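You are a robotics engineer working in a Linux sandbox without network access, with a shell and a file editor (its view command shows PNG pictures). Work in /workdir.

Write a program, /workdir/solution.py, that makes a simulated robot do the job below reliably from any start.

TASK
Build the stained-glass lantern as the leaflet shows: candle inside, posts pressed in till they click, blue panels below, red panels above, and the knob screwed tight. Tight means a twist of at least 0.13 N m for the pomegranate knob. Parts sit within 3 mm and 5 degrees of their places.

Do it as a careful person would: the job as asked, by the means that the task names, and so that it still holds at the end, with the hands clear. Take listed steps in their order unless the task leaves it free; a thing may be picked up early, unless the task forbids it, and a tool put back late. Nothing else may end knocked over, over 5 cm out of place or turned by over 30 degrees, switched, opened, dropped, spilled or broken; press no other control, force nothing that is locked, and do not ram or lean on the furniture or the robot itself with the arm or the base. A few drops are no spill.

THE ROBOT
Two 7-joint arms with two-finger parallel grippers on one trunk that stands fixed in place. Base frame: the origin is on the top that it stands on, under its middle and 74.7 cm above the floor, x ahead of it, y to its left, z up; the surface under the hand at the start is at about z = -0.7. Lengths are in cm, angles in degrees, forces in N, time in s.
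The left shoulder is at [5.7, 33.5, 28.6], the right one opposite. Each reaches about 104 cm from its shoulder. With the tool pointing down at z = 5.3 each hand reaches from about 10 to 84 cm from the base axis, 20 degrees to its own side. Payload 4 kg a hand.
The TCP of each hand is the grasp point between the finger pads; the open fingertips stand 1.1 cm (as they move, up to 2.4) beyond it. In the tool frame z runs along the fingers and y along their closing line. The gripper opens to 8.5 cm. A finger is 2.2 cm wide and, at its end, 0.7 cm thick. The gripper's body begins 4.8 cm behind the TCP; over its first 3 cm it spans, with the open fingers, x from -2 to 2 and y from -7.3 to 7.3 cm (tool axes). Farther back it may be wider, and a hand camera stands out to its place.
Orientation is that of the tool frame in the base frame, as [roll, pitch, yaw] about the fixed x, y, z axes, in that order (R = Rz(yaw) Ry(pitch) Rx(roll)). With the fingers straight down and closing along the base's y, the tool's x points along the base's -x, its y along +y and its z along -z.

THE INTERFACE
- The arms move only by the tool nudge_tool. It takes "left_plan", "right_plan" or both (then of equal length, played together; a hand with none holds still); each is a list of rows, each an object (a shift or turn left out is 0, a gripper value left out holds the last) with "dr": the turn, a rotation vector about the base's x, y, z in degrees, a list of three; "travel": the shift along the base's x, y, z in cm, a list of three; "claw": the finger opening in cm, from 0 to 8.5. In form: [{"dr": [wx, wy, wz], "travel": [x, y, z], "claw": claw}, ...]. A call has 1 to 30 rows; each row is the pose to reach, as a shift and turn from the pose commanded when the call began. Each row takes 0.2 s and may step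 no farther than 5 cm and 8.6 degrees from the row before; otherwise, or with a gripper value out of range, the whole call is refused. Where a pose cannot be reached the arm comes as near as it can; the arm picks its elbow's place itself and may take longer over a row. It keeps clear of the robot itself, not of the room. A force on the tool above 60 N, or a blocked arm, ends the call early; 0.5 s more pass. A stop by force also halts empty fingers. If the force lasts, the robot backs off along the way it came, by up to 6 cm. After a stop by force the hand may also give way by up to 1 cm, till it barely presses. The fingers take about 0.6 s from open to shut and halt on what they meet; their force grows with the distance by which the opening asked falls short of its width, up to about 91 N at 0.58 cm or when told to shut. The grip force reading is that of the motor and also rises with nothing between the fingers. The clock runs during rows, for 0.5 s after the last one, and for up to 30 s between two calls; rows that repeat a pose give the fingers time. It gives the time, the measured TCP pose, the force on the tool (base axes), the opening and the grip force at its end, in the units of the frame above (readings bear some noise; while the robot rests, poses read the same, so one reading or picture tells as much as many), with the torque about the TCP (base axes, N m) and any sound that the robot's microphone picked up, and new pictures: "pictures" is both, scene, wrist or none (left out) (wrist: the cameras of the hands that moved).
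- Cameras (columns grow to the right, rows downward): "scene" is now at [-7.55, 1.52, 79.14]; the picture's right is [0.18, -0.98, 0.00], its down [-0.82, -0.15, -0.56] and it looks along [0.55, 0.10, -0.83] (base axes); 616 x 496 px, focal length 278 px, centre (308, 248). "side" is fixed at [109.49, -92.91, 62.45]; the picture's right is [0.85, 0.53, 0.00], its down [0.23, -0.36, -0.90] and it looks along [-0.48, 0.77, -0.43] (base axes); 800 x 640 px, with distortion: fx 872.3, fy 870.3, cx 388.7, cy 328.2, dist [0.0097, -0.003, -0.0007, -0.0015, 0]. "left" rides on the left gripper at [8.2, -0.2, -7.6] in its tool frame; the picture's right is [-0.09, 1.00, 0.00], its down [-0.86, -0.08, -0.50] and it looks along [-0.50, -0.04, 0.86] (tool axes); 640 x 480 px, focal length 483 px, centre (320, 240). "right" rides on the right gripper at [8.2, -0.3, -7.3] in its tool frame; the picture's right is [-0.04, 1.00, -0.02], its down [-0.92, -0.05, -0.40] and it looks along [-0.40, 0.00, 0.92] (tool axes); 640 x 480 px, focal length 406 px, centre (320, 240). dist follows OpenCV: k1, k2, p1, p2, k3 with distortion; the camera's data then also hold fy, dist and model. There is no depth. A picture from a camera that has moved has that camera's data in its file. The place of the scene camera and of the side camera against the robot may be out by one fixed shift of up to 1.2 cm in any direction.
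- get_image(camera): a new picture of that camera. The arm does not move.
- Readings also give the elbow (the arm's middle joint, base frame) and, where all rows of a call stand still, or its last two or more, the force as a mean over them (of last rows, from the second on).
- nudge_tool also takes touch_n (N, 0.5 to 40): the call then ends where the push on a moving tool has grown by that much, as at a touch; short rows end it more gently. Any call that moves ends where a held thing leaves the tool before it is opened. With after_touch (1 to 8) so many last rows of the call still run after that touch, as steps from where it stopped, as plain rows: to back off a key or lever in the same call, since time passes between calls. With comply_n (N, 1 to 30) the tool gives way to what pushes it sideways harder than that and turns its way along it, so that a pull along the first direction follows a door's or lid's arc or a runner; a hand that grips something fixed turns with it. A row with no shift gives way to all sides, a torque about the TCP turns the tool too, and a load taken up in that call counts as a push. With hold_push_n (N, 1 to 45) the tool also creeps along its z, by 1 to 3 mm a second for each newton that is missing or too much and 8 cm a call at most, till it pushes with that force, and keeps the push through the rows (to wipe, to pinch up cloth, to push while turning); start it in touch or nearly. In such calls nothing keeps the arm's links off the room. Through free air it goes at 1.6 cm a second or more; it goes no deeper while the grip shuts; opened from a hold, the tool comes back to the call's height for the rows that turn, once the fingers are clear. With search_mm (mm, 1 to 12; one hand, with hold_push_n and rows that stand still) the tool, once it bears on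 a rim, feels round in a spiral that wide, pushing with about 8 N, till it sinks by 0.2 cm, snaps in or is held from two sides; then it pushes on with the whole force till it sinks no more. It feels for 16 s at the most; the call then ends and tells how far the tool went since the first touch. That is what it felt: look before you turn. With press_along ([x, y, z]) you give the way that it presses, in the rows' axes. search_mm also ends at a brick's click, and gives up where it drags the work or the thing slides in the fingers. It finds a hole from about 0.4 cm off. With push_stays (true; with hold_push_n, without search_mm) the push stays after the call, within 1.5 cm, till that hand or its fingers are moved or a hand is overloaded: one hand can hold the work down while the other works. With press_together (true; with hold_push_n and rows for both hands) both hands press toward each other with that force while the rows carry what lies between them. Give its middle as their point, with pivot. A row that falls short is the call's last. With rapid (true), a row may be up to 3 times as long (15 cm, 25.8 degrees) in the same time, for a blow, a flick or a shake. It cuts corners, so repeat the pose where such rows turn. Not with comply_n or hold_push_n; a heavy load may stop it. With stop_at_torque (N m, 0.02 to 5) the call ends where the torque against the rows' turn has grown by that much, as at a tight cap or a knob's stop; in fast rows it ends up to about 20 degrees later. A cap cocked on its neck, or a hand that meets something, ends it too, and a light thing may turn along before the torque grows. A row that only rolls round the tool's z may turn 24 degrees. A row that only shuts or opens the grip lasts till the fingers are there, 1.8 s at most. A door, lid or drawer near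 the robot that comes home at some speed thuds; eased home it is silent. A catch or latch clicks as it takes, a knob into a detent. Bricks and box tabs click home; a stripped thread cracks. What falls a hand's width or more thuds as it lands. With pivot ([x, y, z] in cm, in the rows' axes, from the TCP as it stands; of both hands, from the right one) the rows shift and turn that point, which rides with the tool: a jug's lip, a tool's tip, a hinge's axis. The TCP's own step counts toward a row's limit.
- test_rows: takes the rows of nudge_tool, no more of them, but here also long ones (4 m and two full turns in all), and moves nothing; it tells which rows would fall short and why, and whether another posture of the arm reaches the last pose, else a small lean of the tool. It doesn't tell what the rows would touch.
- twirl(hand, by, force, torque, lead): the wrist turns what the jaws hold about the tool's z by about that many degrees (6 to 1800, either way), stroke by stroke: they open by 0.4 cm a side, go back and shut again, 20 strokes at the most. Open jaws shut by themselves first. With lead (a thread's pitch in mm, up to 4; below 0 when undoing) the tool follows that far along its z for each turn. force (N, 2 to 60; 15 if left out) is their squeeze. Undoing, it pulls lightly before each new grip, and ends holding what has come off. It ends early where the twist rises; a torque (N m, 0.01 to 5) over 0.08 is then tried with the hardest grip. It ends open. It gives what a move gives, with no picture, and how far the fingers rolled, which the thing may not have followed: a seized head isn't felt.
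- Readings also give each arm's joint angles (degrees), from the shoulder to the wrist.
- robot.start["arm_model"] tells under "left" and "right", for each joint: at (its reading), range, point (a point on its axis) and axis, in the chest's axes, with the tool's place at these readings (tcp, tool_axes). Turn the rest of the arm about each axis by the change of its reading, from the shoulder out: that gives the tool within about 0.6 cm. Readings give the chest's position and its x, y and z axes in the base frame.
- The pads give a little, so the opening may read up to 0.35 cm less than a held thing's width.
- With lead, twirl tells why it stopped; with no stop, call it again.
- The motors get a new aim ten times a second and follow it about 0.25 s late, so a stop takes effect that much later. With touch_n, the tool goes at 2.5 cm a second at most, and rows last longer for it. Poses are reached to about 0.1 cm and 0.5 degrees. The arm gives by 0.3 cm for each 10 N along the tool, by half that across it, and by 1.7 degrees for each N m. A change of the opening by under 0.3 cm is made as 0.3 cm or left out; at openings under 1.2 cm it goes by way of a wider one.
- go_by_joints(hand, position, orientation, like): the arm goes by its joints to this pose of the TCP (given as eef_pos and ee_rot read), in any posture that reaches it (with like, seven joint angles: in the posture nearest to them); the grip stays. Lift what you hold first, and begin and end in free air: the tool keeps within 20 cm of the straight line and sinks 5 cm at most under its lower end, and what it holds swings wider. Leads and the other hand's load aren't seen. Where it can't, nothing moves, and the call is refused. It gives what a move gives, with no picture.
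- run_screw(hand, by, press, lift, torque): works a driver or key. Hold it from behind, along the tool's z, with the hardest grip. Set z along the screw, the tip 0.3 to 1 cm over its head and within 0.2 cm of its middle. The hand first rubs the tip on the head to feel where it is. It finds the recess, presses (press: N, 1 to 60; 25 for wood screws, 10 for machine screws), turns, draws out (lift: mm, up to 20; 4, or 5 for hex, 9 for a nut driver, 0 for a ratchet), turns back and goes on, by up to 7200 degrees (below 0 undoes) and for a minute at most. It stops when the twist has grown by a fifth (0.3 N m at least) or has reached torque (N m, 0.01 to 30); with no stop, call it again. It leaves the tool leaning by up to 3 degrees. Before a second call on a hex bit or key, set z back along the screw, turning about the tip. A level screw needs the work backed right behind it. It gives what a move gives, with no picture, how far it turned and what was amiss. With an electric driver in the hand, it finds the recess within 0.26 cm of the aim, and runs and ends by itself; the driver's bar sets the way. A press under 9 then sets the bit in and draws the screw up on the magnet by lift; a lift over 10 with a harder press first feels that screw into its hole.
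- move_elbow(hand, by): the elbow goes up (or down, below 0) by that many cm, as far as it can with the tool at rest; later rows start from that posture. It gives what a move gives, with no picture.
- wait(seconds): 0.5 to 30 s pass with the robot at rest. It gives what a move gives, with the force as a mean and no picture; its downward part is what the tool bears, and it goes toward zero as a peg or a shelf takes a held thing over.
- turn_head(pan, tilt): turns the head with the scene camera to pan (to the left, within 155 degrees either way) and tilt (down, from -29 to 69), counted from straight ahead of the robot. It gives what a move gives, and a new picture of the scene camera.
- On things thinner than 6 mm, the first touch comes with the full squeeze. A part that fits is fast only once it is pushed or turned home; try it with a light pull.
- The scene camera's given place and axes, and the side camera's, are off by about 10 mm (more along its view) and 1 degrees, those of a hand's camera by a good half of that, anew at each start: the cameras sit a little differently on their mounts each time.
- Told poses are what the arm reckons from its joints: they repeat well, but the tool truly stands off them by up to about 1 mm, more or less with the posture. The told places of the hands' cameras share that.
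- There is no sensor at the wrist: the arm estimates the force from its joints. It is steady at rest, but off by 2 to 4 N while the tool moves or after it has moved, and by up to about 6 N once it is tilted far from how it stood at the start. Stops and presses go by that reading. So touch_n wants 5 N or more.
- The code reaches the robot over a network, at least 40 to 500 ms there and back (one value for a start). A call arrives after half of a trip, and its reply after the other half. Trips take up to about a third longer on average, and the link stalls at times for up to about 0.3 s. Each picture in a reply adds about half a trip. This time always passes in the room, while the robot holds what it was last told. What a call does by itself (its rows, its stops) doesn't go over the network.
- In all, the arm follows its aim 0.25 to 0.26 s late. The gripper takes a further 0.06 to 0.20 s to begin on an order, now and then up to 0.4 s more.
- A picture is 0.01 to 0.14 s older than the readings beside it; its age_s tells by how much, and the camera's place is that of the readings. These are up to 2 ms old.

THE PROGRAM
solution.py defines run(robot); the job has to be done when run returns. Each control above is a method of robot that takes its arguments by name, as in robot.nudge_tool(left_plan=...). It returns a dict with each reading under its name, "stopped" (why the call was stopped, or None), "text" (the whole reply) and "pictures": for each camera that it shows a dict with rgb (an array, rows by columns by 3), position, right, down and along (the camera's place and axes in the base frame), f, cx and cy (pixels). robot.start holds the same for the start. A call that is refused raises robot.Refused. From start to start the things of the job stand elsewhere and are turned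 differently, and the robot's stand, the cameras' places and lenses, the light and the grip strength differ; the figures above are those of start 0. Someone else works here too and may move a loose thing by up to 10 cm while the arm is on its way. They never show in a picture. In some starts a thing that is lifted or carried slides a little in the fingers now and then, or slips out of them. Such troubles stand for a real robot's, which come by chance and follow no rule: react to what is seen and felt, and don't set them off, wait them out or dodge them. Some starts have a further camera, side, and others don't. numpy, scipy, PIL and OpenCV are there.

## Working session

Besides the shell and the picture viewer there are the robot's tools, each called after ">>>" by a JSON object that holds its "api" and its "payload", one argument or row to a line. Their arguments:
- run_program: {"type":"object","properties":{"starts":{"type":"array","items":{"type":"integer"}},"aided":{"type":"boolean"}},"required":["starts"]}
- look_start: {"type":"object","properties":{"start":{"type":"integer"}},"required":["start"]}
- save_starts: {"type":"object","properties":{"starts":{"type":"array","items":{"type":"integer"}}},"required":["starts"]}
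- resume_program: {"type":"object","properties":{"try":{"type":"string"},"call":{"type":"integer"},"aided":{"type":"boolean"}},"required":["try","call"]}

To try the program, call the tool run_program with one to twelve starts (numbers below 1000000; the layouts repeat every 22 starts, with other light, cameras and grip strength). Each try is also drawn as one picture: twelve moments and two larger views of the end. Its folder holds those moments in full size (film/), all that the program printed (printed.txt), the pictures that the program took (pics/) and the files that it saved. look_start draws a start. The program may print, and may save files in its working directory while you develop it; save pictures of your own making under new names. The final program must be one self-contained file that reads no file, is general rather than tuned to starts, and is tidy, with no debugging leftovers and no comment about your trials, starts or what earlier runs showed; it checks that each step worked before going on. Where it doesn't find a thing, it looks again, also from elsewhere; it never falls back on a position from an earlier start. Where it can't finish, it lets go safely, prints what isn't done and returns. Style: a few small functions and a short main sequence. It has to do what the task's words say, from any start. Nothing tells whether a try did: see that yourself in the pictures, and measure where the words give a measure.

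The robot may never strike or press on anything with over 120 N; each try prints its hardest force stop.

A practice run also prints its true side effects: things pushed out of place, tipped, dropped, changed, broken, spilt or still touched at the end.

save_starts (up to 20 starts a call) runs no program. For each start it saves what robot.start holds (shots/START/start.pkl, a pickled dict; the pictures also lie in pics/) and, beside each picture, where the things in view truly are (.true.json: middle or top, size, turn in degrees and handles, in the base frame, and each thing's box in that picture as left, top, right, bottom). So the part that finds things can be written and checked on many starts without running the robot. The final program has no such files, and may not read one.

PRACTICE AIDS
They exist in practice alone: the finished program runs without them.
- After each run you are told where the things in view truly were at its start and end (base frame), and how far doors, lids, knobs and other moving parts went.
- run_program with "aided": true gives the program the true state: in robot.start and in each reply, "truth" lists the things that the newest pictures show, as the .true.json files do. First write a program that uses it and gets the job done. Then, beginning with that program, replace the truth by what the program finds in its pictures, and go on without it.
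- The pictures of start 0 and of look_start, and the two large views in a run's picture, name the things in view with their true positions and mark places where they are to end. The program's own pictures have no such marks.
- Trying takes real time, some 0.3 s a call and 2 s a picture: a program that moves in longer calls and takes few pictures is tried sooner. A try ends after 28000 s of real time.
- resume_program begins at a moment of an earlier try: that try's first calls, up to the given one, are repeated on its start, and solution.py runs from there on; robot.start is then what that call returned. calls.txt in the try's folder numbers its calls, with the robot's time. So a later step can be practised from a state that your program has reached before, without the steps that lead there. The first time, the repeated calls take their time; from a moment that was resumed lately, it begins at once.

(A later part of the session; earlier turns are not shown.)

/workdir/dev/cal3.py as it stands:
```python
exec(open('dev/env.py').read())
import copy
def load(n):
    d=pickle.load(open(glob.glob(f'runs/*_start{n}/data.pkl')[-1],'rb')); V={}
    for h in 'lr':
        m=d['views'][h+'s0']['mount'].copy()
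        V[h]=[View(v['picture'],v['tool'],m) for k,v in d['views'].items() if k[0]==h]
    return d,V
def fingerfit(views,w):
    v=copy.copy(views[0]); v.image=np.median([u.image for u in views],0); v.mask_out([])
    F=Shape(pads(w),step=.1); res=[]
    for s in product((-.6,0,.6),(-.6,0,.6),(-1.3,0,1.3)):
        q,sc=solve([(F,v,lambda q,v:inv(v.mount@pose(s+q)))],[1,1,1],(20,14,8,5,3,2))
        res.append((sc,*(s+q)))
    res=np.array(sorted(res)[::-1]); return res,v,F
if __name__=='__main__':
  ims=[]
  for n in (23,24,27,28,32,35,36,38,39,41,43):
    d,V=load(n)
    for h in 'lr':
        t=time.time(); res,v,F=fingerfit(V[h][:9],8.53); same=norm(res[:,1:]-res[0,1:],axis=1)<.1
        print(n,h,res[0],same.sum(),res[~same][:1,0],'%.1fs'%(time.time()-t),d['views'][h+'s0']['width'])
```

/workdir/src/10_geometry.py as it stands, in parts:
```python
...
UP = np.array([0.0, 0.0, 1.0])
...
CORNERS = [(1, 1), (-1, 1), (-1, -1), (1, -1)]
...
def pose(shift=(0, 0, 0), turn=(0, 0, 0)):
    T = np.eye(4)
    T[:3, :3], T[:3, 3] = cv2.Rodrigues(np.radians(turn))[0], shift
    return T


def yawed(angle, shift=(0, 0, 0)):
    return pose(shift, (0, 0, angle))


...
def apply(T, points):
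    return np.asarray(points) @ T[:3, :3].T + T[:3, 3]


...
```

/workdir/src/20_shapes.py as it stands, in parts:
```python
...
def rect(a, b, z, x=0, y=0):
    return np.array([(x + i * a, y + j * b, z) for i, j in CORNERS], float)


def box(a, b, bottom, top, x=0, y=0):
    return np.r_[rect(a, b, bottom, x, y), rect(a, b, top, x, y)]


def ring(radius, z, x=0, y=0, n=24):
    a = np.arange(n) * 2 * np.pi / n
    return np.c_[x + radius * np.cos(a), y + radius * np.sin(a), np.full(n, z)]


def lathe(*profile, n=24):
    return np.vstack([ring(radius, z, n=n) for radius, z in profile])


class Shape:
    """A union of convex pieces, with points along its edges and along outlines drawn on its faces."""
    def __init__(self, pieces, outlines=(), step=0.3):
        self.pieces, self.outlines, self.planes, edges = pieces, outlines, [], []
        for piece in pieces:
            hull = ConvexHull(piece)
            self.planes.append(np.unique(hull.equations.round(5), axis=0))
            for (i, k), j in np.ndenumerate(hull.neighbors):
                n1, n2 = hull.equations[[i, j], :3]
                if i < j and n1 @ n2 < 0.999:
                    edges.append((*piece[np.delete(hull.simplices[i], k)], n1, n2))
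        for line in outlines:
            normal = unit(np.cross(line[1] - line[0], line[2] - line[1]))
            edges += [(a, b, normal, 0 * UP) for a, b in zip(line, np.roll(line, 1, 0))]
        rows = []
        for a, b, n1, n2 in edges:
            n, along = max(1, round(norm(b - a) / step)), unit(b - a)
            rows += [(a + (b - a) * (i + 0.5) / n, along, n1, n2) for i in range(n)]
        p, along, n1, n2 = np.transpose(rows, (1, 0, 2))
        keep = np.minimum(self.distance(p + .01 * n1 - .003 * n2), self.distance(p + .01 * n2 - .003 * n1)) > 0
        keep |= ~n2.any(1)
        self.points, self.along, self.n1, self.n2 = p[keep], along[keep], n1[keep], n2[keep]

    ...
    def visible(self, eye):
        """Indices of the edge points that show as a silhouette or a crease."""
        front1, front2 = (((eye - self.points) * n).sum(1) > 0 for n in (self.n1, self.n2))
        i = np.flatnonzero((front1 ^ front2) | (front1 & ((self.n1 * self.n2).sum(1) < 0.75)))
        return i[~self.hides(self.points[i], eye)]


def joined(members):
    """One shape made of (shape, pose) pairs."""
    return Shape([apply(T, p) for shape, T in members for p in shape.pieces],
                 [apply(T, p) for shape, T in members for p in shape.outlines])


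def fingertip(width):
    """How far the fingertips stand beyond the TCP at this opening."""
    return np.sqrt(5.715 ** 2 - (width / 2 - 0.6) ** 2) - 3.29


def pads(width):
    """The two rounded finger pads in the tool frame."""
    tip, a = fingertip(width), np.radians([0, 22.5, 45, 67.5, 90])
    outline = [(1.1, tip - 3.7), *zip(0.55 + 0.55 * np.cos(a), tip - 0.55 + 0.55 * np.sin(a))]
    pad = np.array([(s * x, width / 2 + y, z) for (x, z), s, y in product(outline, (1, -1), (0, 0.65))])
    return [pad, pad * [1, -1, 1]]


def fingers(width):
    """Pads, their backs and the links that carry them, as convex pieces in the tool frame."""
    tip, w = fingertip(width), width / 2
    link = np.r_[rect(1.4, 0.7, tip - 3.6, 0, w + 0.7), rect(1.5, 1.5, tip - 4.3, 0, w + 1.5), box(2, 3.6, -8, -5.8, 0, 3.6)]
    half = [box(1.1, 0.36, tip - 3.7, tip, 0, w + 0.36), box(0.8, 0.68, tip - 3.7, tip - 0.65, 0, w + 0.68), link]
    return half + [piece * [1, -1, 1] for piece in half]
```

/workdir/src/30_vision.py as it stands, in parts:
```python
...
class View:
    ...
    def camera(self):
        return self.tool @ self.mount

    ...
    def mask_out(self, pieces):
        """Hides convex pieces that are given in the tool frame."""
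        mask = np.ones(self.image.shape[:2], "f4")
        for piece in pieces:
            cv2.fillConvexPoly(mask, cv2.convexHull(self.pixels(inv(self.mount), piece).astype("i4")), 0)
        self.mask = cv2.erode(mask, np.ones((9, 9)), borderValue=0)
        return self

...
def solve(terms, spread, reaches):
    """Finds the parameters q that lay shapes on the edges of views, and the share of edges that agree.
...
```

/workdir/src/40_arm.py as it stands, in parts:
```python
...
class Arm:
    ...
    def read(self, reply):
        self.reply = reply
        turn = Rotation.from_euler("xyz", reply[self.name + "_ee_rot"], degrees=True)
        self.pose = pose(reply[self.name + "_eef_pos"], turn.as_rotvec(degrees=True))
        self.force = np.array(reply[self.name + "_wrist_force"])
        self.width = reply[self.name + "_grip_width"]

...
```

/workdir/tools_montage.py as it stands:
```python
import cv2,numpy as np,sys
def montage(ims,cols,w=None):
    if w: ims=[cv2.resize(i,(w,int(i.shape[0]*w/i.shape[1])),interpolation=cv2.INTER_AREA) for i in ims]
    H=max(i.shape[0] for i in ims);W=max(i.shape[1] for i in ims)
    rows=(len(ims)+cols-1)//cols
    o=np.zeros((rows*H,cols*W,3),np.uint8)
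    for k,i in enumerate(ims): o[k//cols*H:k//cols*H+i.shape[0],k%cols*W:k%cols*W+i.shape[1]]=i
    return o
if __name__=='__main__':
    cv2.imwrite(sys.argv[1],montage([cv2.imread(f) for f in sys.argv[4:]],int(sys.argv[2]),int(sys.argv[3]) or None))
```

View /workdir/tmp/a.png

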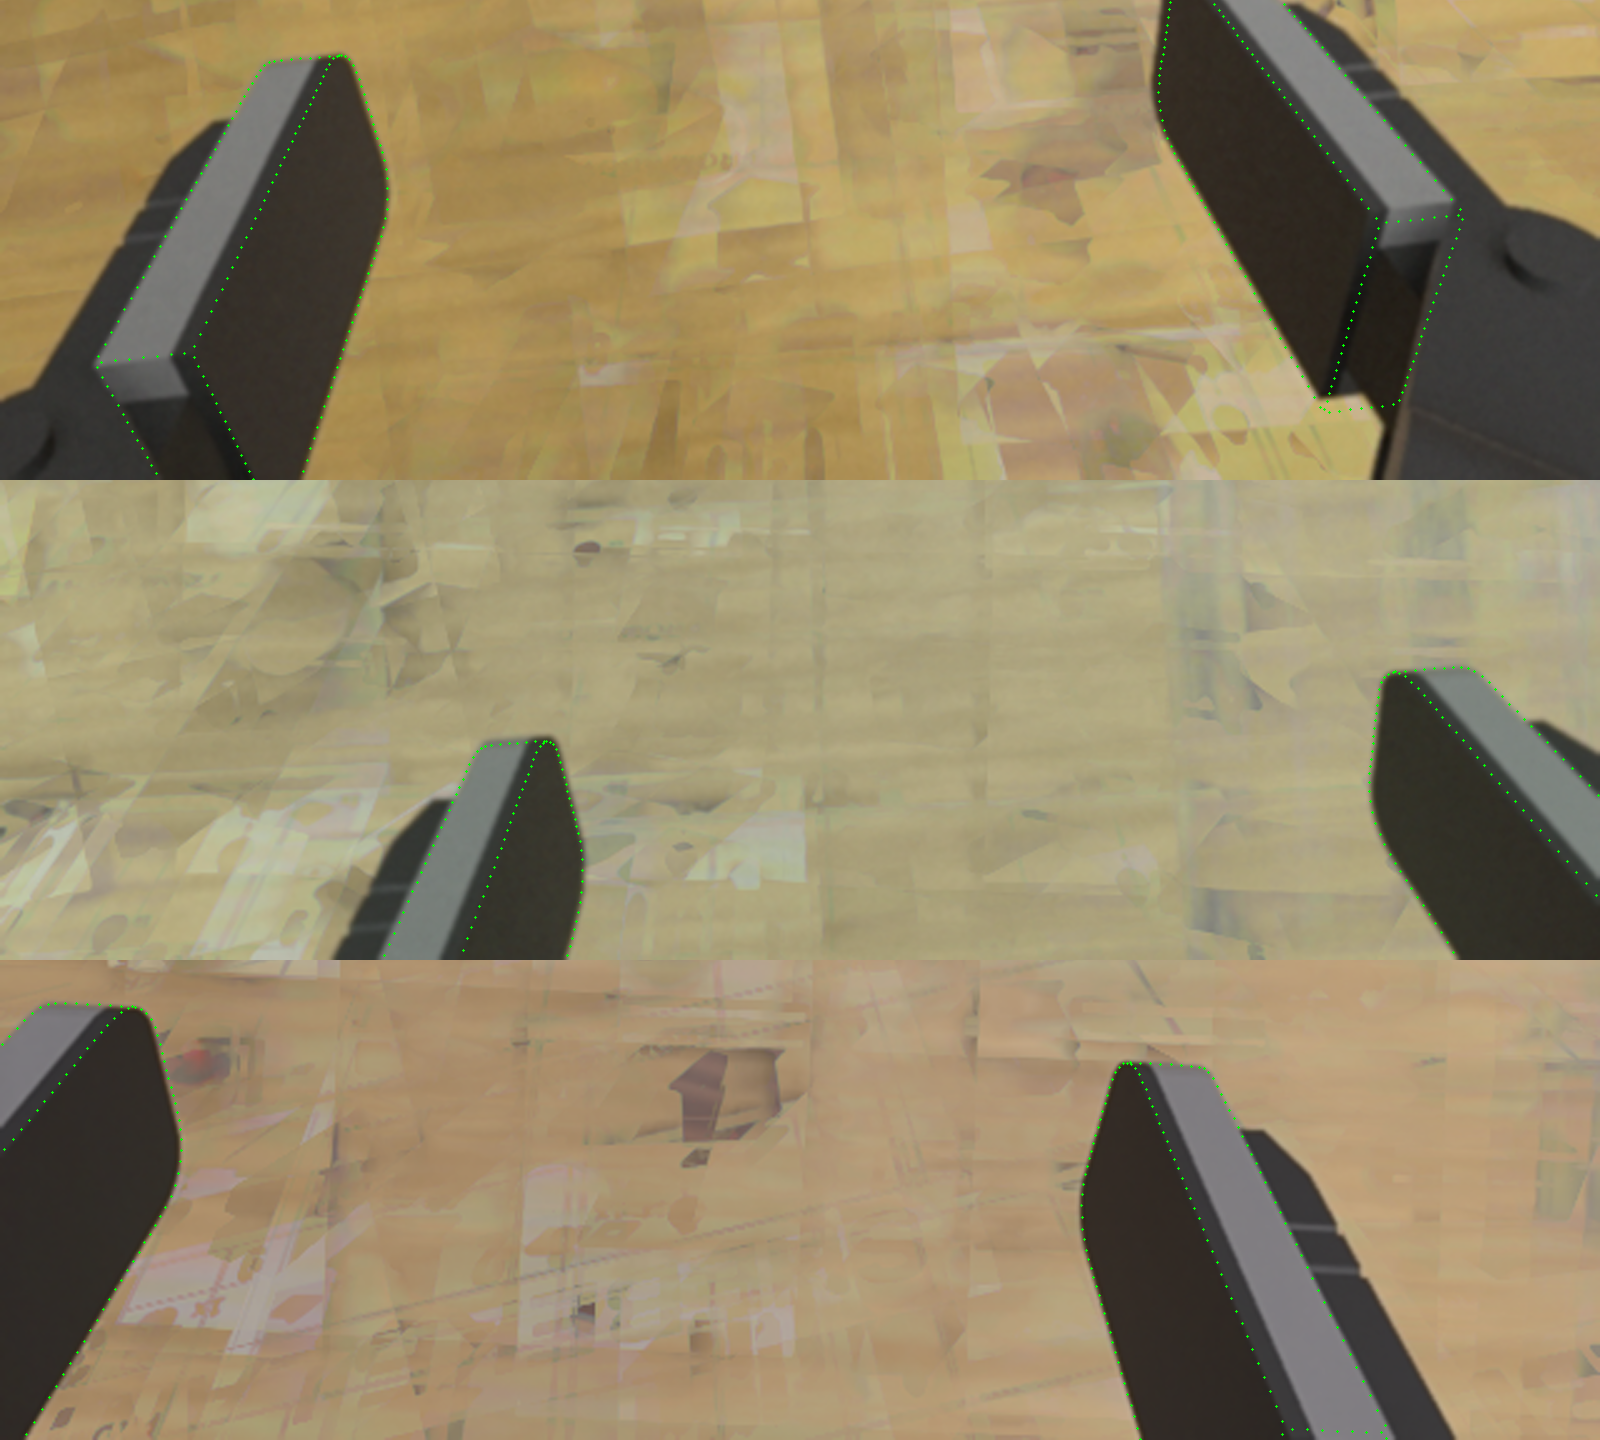

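```bash
cd /workdir && python3 - <<'E'
import re
s=open('src/20_shapes.py').read()
a=s.index('def pads(width)'); b=s.index('def fingers(width)')
s=s[:a]+'''def pads(width):
    """The two rounded finger pads in the tool frame, with the seams between their rubber and metal."""
    tip, w = fingertip(width), width / 2
    face = (rect(0.55, 1.325, 0, 0, tip - 1.875)[:, None] + ring(0.55, 0, n=16)).reshape(-1, 3)
    pad = np.array([(x, w + y, z) for (x, z, _), y in product(face, (0, 0.65))])
    seam = rect(0.25, 1.3, 1.1, w + 0.4, tip - 1.875)[:, [2, 0, 1]]
    return Shape([pad, pad * [1, -1, 1]], [seam, seam[::-1] * [1, -1, 1]], step=0.15)


'''+s[b:]
open('src/20_shapes.py','w').write(s)
s=open('dev/cal3.py').read()
s=s.replace('Shape(pads(w),step=.1)','pads(w)').replace('product((-.6,0,.6),(-.6,0,.6),(-1.3,0,1.3))','product(np.linspace(-1,1,6),np.linspace(-1,1,6),np.linspace(-2,2,6))').replace('(20,14,8,5,3,2)','(16,8,4,2)')
open('dev/cal3.py','w').write(s)
E
python3 dev/cal3.py
```

```text
23 l [ 0.636  0.085 -0.487  1.008] 2 [0.592] 1.2s 8.52
23 r [ 0.749 -0.451  0.253 -1.142] 3 [0.58] 0.9s 8.52
24 l [ 0.715 -0.151 -0.464 -1.061] 3 [0.655] 1.2s 8.53
24 r [ 0.614 -0.112  0.055  0.102] 3 [0.554] 0.9s 8.53
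27 l [ 0.683 -0.635  0.314  0.191] 3 [0.636] 1.3s 8.53
27 r [ 0.695  0.09  -0.001 -0.008] 4 [0.577] 1.2s 8.53
28 l [ 0.673  0.214 -0.158  0.537] 2 [0.659] 1.0s 8.53
28 r [ 0.714  0.736 -0.358 -1.099] 4 [0.599] 1.3s 8.53
32 l [ 0.632 -0.622  0.538  0.348] 3 [0.544] 1.2s 8.53
32 r [ 0.766  0.465  0.281 -0.081] 5 [0.691] 1.1s 8.53
35 l [ 0.69  -0.145  0.134 -0.011] 3 [0.649] 1.2s 8.51
35 r [ 0.735 -0.271 -0.17   0.263] 2 [0.625] 1.1s 8.51
36 l [ 0.734 -0.008  0.087 -0.479] 4 [0.628] 1.1s 8.53
36 r [ 0.727 -0.012  0.402  1.021] 4 [0.64] 1.2s 8.53
38 l [ 0.59   0.418  0.433 -0.386] 4 [0.541] 1.2s 8.53
38 r [ 0.719 -0.22  -0.181 -0.666] 5 [0.625] 1.2s 8.53
39 l [ 0.684 -0.126 -0.085 -0.058] 3 [0.626] 1.3s 8.51
39 r [ 0.724 -0.121 -0.045 -0.446] 4 [0.604] 1.0s 8.51
41 l [ 0.72   0.534 -0.106  0.368] 2 [0.672] 1.3s 8.53
41 r [ 0.779  0.154 -0.087  0.594] 6 [0.635] 1.2s 8.53
43 l [ 0.701  0.173 -0.087  1.065] 4 [0.593] 1.2s 8.53
43 r [ 0.7    0.145 -0.12  -1.47 ] 5 [0.605] 1.0s 8.53
```

```bash
cd /workdir && python3 - <<'E'
exec(open('dev/env.py').read())
fs=sorted(glob.glob('runs/005_start0/L[fc]*.pkl'))+sorted(glob.glob('runs/004_start0/rail*.pkl'))
print([os.path.basename(f) for f in fs])
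ims=[pickle.load(open(f,'rb'))['rgb'][:,:,::-1].copy() for f in fs]
cv2.imwrite('tmp/a.png',montage(ims,4,450))
E
```

```text
['Lc0.pkl', 'Lc1.pkl', 'Lc2.pkl', 'Lf0.pkl', 'Lf2.pkl', 'Lf3.pkl', 'Lf4.pkl', 'Lf5.pkl', 'Lf6.pkl', 'rail0.pkl', 'rail1.pkl', 'rail2.pkl', 'rail3.pkl']
```

View /workdir/tmp/a.png

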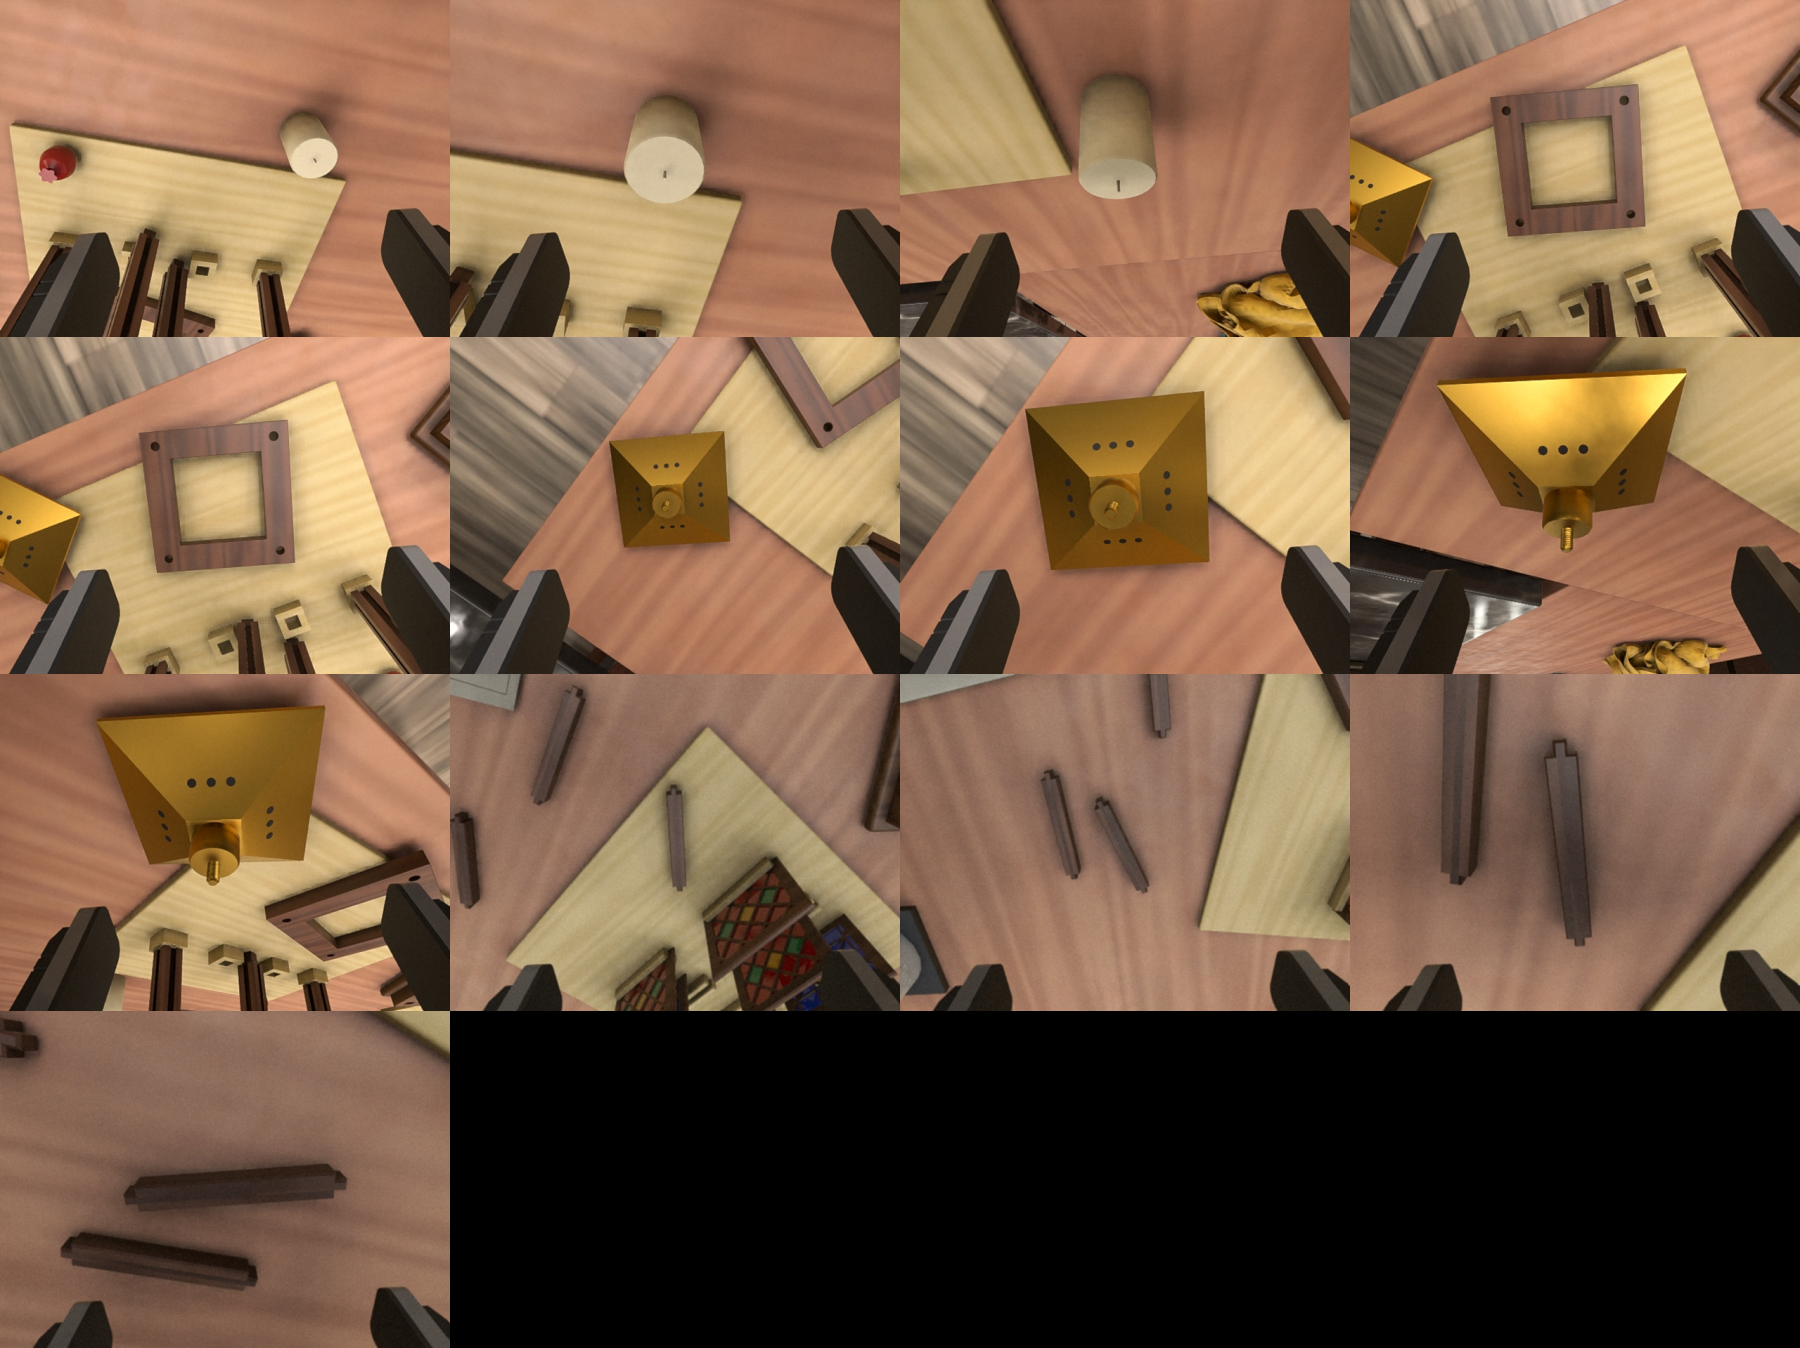

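```bash
cd /workdir && python3 - <<'E'
exec(open('dev/env.py').read())
def z(f,x,y,w,h,s,g=2.2):
    im=pickle.load(open(f,'rb'))['rgb'][y:y+h,x:x+w,::-1].astype('f4')
    im=cv2.GaussianBlur(im,(0,0),.6)
    return cv2.resize((im*g).clip(0,255).astype('u1'),None,fx=s,fy=s,interpolation=cv2.INTER_CUBIC)
ims=[z('runs/004_start0/rail2.pkl',250,80,100,100,5),z('runs/004_start0/rail2.pkl',105,215,100,100,5),z('runs/004_start0/rail3.pkl',410,195,100,100,5,3),z('runs/004_start0/rail3.pkl',75,290,100,100,5,3),z('runs/005_start0/Lc0.pkl',35,185,100,100,5,1.3),z('runs/005_start0/Lf5.pkl',260,210,100,100,5,1.3)]
cv2.imwrite('tmp/a.png',montage(ims,3))
E
```

```text
(no output)
```

View /workdir/tmp/a.png

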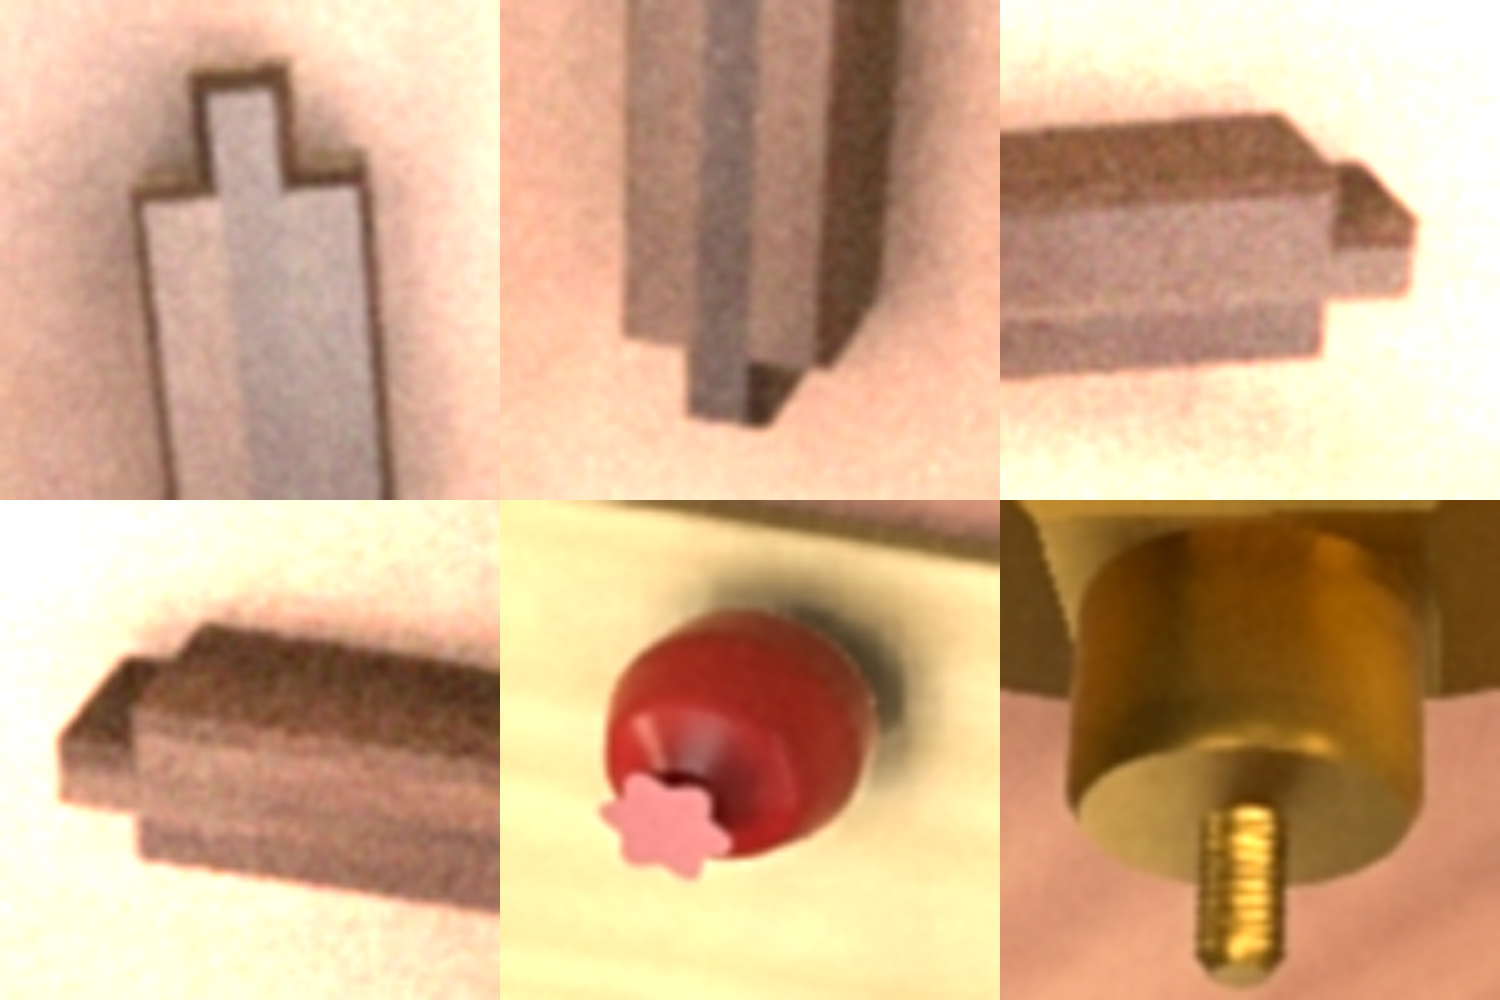

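```bash
cd /workdir && cat > src/25_parts.py <<'E'
# ---------------------------------------------------------------- the kit at its nominal size

PITCH = 4.92  # from the lantern's axis to the planes of its posts
BOARD = 0.75  # thickness of the boards that the parts are laid out on
ARC = np.radians([0, 30, 60, 90])
MODELS = {
    "base": Shape(
        [np.vstack([box(a, a, 0.4 - h, 0.9 + h) for a, h in zip(6.95 + 0.4 * np.cos(ARC), 0.4 * np.sin(ARC))]),
         box(6.41, 6.41, 1, 2.8)],
        [rect(0.595, 0.595, 2.8, i * PITCH, j * PITCH) for i, j in CORNERS] + [ring(1.76, 2.8, n=36)], 0.4),
    "candle": Shape([lathe((1.7, 0), (1.7, 4.9), n=36)]),
    "post": Shape(
        [box(0.555, 0.555, 0, 1.3), box(0.46, 0.46, 1.25, 15.4), lathe((0.35, 15.3), (0.35, 16.1), (0.21, 16.28), n=8)]
        + [np.r_[box(0.32, 0.32, 1.25, 15.3, x, y), rect(0.22, 0.22, 15.4, x, y)] for x, y in 0.63 * np.array(CORNERS)],
        step=0.8),
    "panel": Shape([box(4.35, 0.25, -3.3, 3.3)]),
    "rail": Shape([box(3.85, 0.56, -0.56, 0.56), box(4.35, 0.18, -0.56, 0.56)], step=0.2),
    "frame": Shape(
        [apply(yawed(a), box(6.12, 1.17, 0, 1.22, 0, 4.95)) for a in (0, 90, 180, 270)],
        [ring(0.39, 1.22, i * PITCH, j * PITCH, 12) for i, j in CORNERS], 0.4),
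    "roof": Shape([np.r_[box(4.8, 4.8, 0.65, 0.9), rect(1.2, 1.2, 3.4)], box(3.6, 3.6, 0, 0.7),
                   lathe((1.05, 3.3), (1.05, 4.55)), lathe((0.25, 4.5), (0.25, 6.1), n=12)]),
    "knob": Shape([lathe((0.8, 0), (1.15, 0.5), (1.25, 1.1), (1.15, 1.7), (0.85, 2.2), (0.3, 2.6)),
                   lathe((0.3, 2.5), (0.5, 3.15), n=12)]),
}


E
cat > src/35_find.py <<'E'
# ---------------------------------------------------------------- finding things

CELL = 0.15


def level_grid(area, z):
    x, y = np.mgrid[area[0]:area[1]:CELL, area[2]:area[3]:CELL]
    return np.dstack([x, y, np.full(x.shape, z)])


def edge_field(views, grid):
    """The edges in a level plane on which the views agree, as complex numbers of twice their angle."""
    total, count = 0, 0.3
    for view in views:
        colours, shown = view.colours(grid)
        dx, dy = np.gradient(colours, axis=(0, 1))
        field = ((dx + 1j * dy) ** 2).sum(2) / (norm(colours, axis=2) + 40) ** 2
        total, count = total + shown * field / (abs(field) + 0.03 ** 2), count + shown
    return total / count


def candidates(shape, rest, views, area, yaws, count):
    """The poses, turned and shifted from the resting pose, at which the shape's main outline shows best."""
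    i = shape.visible(apply(inv(rest), 1000 * UP))
    points, along = apply(rest, shape.points[i]), shape.along[i] @ rest[:3, :3].T
    level = max((abs(points[:, 2] - z) < 0.15 for z in points[:, 2]), key=sum)
    grid = level_grid(area, points[level, 2].mean())
    points, along = points[level] @ [1, 1j, 0] / CELL, along[level] @ [1, 1j, 0]
    field, half, scores = edge_field(views, grid), int(abs(points).max()) + 3, []
    for turn in np.exp(1j * np.radians(yaws)):
        template, cells = np.zeros((2 * half + 1,) * 2, "c8"), (points * turn).round() + half * (1 + 1j)
        np.add.at(template, (cells.real.astype(int), cells.imag.astype(int)), -(along * turn) ** 2 / len(along))
        scores.append(cv2.filter2D(field.real, -1, template.real) + cv2.filter2D(field.imag, -1, template.imag))
    best, which = np.max(scores, 0), np.argmax(scores, 0)
    peaks = sorted(zip(*np.nonzero(best == cv2.dilate(best, np.ones((13, 13))))), key=lambda cell: -best[cell])
    return [(best[cell], yawed(yaws[which[cell]], grid[cell] * [1, 1, 0]) @ rest) for cell in peaks[:count]]


E
python3 - <<'E'
s=open('/workdir/src/20_shapes.py').read()
s=s.replace("self.pieces, self.outlines, self.planes, edges = pieces, outlines, [], []","self.pieces, self.outlines, self.step, self.planes, edges = pieces, outlines, step, [], []")
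s=s.replace("for p in shape.outlines])","for p in shape.outlines], members[0][0].step)")
open('/workdir/src/20_shapes.py','w').write(s)
E
cat > dev/cal4.py <<'E'
__name__='x'
exec(open('dev/cal3.py').read())
STARTS=(23,24,27,28,32,35,36,38,39,41,43)
out={}
base=MODELS['base']
for n in STARTS:
    d,V=load(n); b=[t for t in d['truth'] if 'base' in t['name']][0]; out[n]={}
    for h in 'lr':
        t=time.time(); w=d['views'][h+'s0']['width']; res,fv,F=fingerfit(V[h][:9],w)
        m=fv.mount; m[:]=m@pose(res[0,1:])
        for v in V[h]: v.mask_out(fingers(w))
        c=candidates(base,pose((0,0,-.5)),V[h][3:9],(30,80,-35,35),np.arange(0,90,3),2)
        B=c[0][1]
        def place(q,v): return inv(v.camera@pose(q[:3],q[3:6]))@pose(q[6:9])@B@yawed(q[9])@np.diag([1.02+q[10]]*3+[1])
        q,sc=solve([(base,v,place) for v in V[h]]+[(F,fv,lambda q,v:inv(v.mount@pose(q[:3],q[3:6])))],[.2,.2,.2,1,1,1,1,1,1,3,.03],(8,6,4,3,2,2))
        q1=q; q,sc2=solve([(base,v,lambda q,v:place(q+q1,v)) for v in V[h]],[.2,.2,.2,1,1,1,1,1,1,3,.03],(2,2,2))
        B=pose(q1[6:9])@B@yawed(q1[9])
        print(n,h,'%.2f %.2f'%(c[0][0],c[1][0]),q1[:6].round(2),'sc %.2f %.2f'%(sc,sc2),'nof',q[:6].round(2),'err',(B[:3,3]-[*b['centre'][:2],b['foot_top_z'][0]]).round(2),'%.2f'%((1.02+q1[10])*14.7-b['size'][0]),'%.1fs'%(time.time()-t))
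        out[n][h]=(m@pose(q1[:3],q1[3:6]),B,1.02+q1[10])
pickle.dump(out,open('tmp/cal.pkl','wb'))
E
python3 dev/cal4.py
```

```text
23 l 0.45 0.33 [-0.04  0.14 -0.07  0.82  0.36  0.29] sc 0.81 0.82 nof [ 0.06  0.08 -0.07  0.11 -0.08  0.  ] err [-0.04  0.03  0.09] -0.08 1.7s
23 r 0.45 0.43 [-0.04 -0.05  0.08 -0.12  0.32  0.15] sc 0.77 0.78 nof [ 0.15 -0.03  0.22 -0.03 -0.19 -0.01] err [ 0.06 -0.04 -0.06] -0.02 1.5s
24 l 0.50 0.36 [ 0.06 -0.02  0.   -0.06 -0.08  0.39] sc 0.78 0.80 nof [ 0.16 -0.    0.11  0.01 -0.19 -0.01] err [0.08 0.15 0.1 ] 0.01 1.7s
24 r 0.69 0.39 [ 0.12  0.04  0.    0.33 -0.77 -0.12] sc 0.78 0.79 nof [-0.15  0.03 -0.04  0.05  0.19 -0.  ] err [-0.1   0.16  0.11] -0.01 1.5s
27 l 0.36 0.28 [ 0.17 -0.06 -0.03 -0.23 -0.63  0.55] sc 0.40 0.37 nof [ 0.03  0.04 -0.1   0.04 -0.04  0.01] err [ 0.4  21.22 -0.68] -0.70 1.8s
27 r 0.43 0.29 [-0.05 -0.08  0.04 -0.46  0.23 -0.01] sc 0.36 0.34 nof [-0.05 -0.08 -0.18 -0.11  0.05 -0.02] err [ 0.43 21.59 -0.67] -0.63 1.7s
28 l 0.65 0.32 [-0.04 -0.05  0.07 -0.15  0.45  0.29] sc 0.81 0.81 nof [ 0.01 -0.04 -0.01 -0.05 -0.02 -0.  ] err [ 0.02 -0.03 -0.  ] -0.00 1.5s
28 r 0.68 0.33 [ 0.04  0.11 -0.03  0.55 -0.15  0.1 ] sc 0.79 0.79 nof [-0.06 -0.08 -0.13 -0.11  0.08  0.  ] err [0.03 0.06 0.06] 0.01 1.8s
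32 l 0.68 0.30 [ 0.15  0.04 -0.02  0.24 -0.76  0.04] sc 0.75 0.76 nof [ 0.03  0.   -0.19 -0.   -0.05  0.01] err [-0.08 -0.13  0.03] 0.01 1.8s
32 r 0.70 0.38 [ 0.02 -0.03  0.05 -0.08  0.07  0.21] sc 0.83 0.84 nof [ 0.03 -0.03  0.09 -0.03 -0.05 -0.  ] err [-0.02 -0.04  0.05] -0.01 1.7s
35 l 0.60 0.36 [-0.12 -0.04  0.   -0.18  0.57 -0.07] sc 0.79 0.79 nof [-0.02 -0.06  0.   -0.07  0.03 -0.  ] err [ 0.02 -0.05  0.06] -0.01 1.6s
35 r 0.55 0.31 [ 0.08 -0.05  0.   -0.41 -0.18  0.44] sc 0.80 0.80 nof [ 0.02  0.   -0.03  0.   -0.02 -0.  ] err [-0.06 -0.02  0.02] -0.01 1.5s
36 l 0.60 0.26 [-0.04 -0.03 -0.   -0.2   0.27  0.12] sc 0.78 0.79 nof [-0.12 -0.15 -0.14 -0.21  0.14  0.  ] err [ 0.15  0.06 -0.05] -0.02 1.6s
36 r 0.59 0.24 [-0.08  0.01 -0.01  0.15  0.39 -0.13] sc 0.78 0.79 nof [ 0.03 -0.05  0.08 -0.05 -0.04  0.01] err [0.01 0.01 0.07] -0.06 1.6s
38 l 0.30 0.21 [ 0.08  0.08 -0.06  0.33 -0.05  0.73] sc 0.79 0.80 nof [ 0.11  0.07 -0.08  0.09 -0.15 -0.  ] err [-0.07 -0.07  0.03] -0.08 1.7s
38 r 0.29 0.29 [-0.08 -0.15  0.07 -0.76  0.38 -0.01] sc 0.82 0.83 nof [ 0.02 -0.06  0.03 -0.07 -0.03  0.01] err [-0.04 -0.09  0.04] -0.08 1.5s
39 l 0.63 0.35 [-0.15  0.03  0.01  0.23  0.49 -0.55] sc 0.79 0.80 nof [-0.01  0.01 -0.17  0.    0.01  0.  ] err [-0.07 -0.05  0.09] -0.05 1.7s
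39 r 0.66 0.25 [-0.08 -0.06  0.06 -0.25  0.38 -0.01] sc 0.80 0.80 nof [ 0.01  0.02  0.08  0.03 -0.02 -0.  ] err [-0.03 -0.03  0.03] -0.05 1.4s
41 l 0.54 0.31 [-0.07 -0.03  0.   -0.03  0.16 -0.43] sc 0.79 0.80 nof [-0.11  0.02  0.07  0.02  0.16 -0.01] err [ 0.18 -0.04  0.17] -0.04 1.6s
41 r 0.59 0.31 [-0.05  0.    0.01  0.16  0.24 -0.03] sc 0.81 0.82 nof [-0.01 -0.1   0.06 -0.12  0.01 -0.  ] err [ 0.06 -0.07  0.11] -0.05 1.5s
43 l 0.64 0.28 [-0.09  0.03 -0.03  0.08  0.2  -0.49] sc 0.79 0.79 nof [-0.08  0.01  0.09  0.01  0.12 -0.01] err [-0.02 -0.03  0.09] -0.02 1.5s
43 r 0.68 0.37 [-0.05 -0.01  0.04  0.01  0.36  0.23] sc 0.82 0.83 nof [ 0.03 -0.05  0.04 -0.06 -0.04 -0.  ] err [ 0.06 -0.05  0.05] -0.02 1.4s
```

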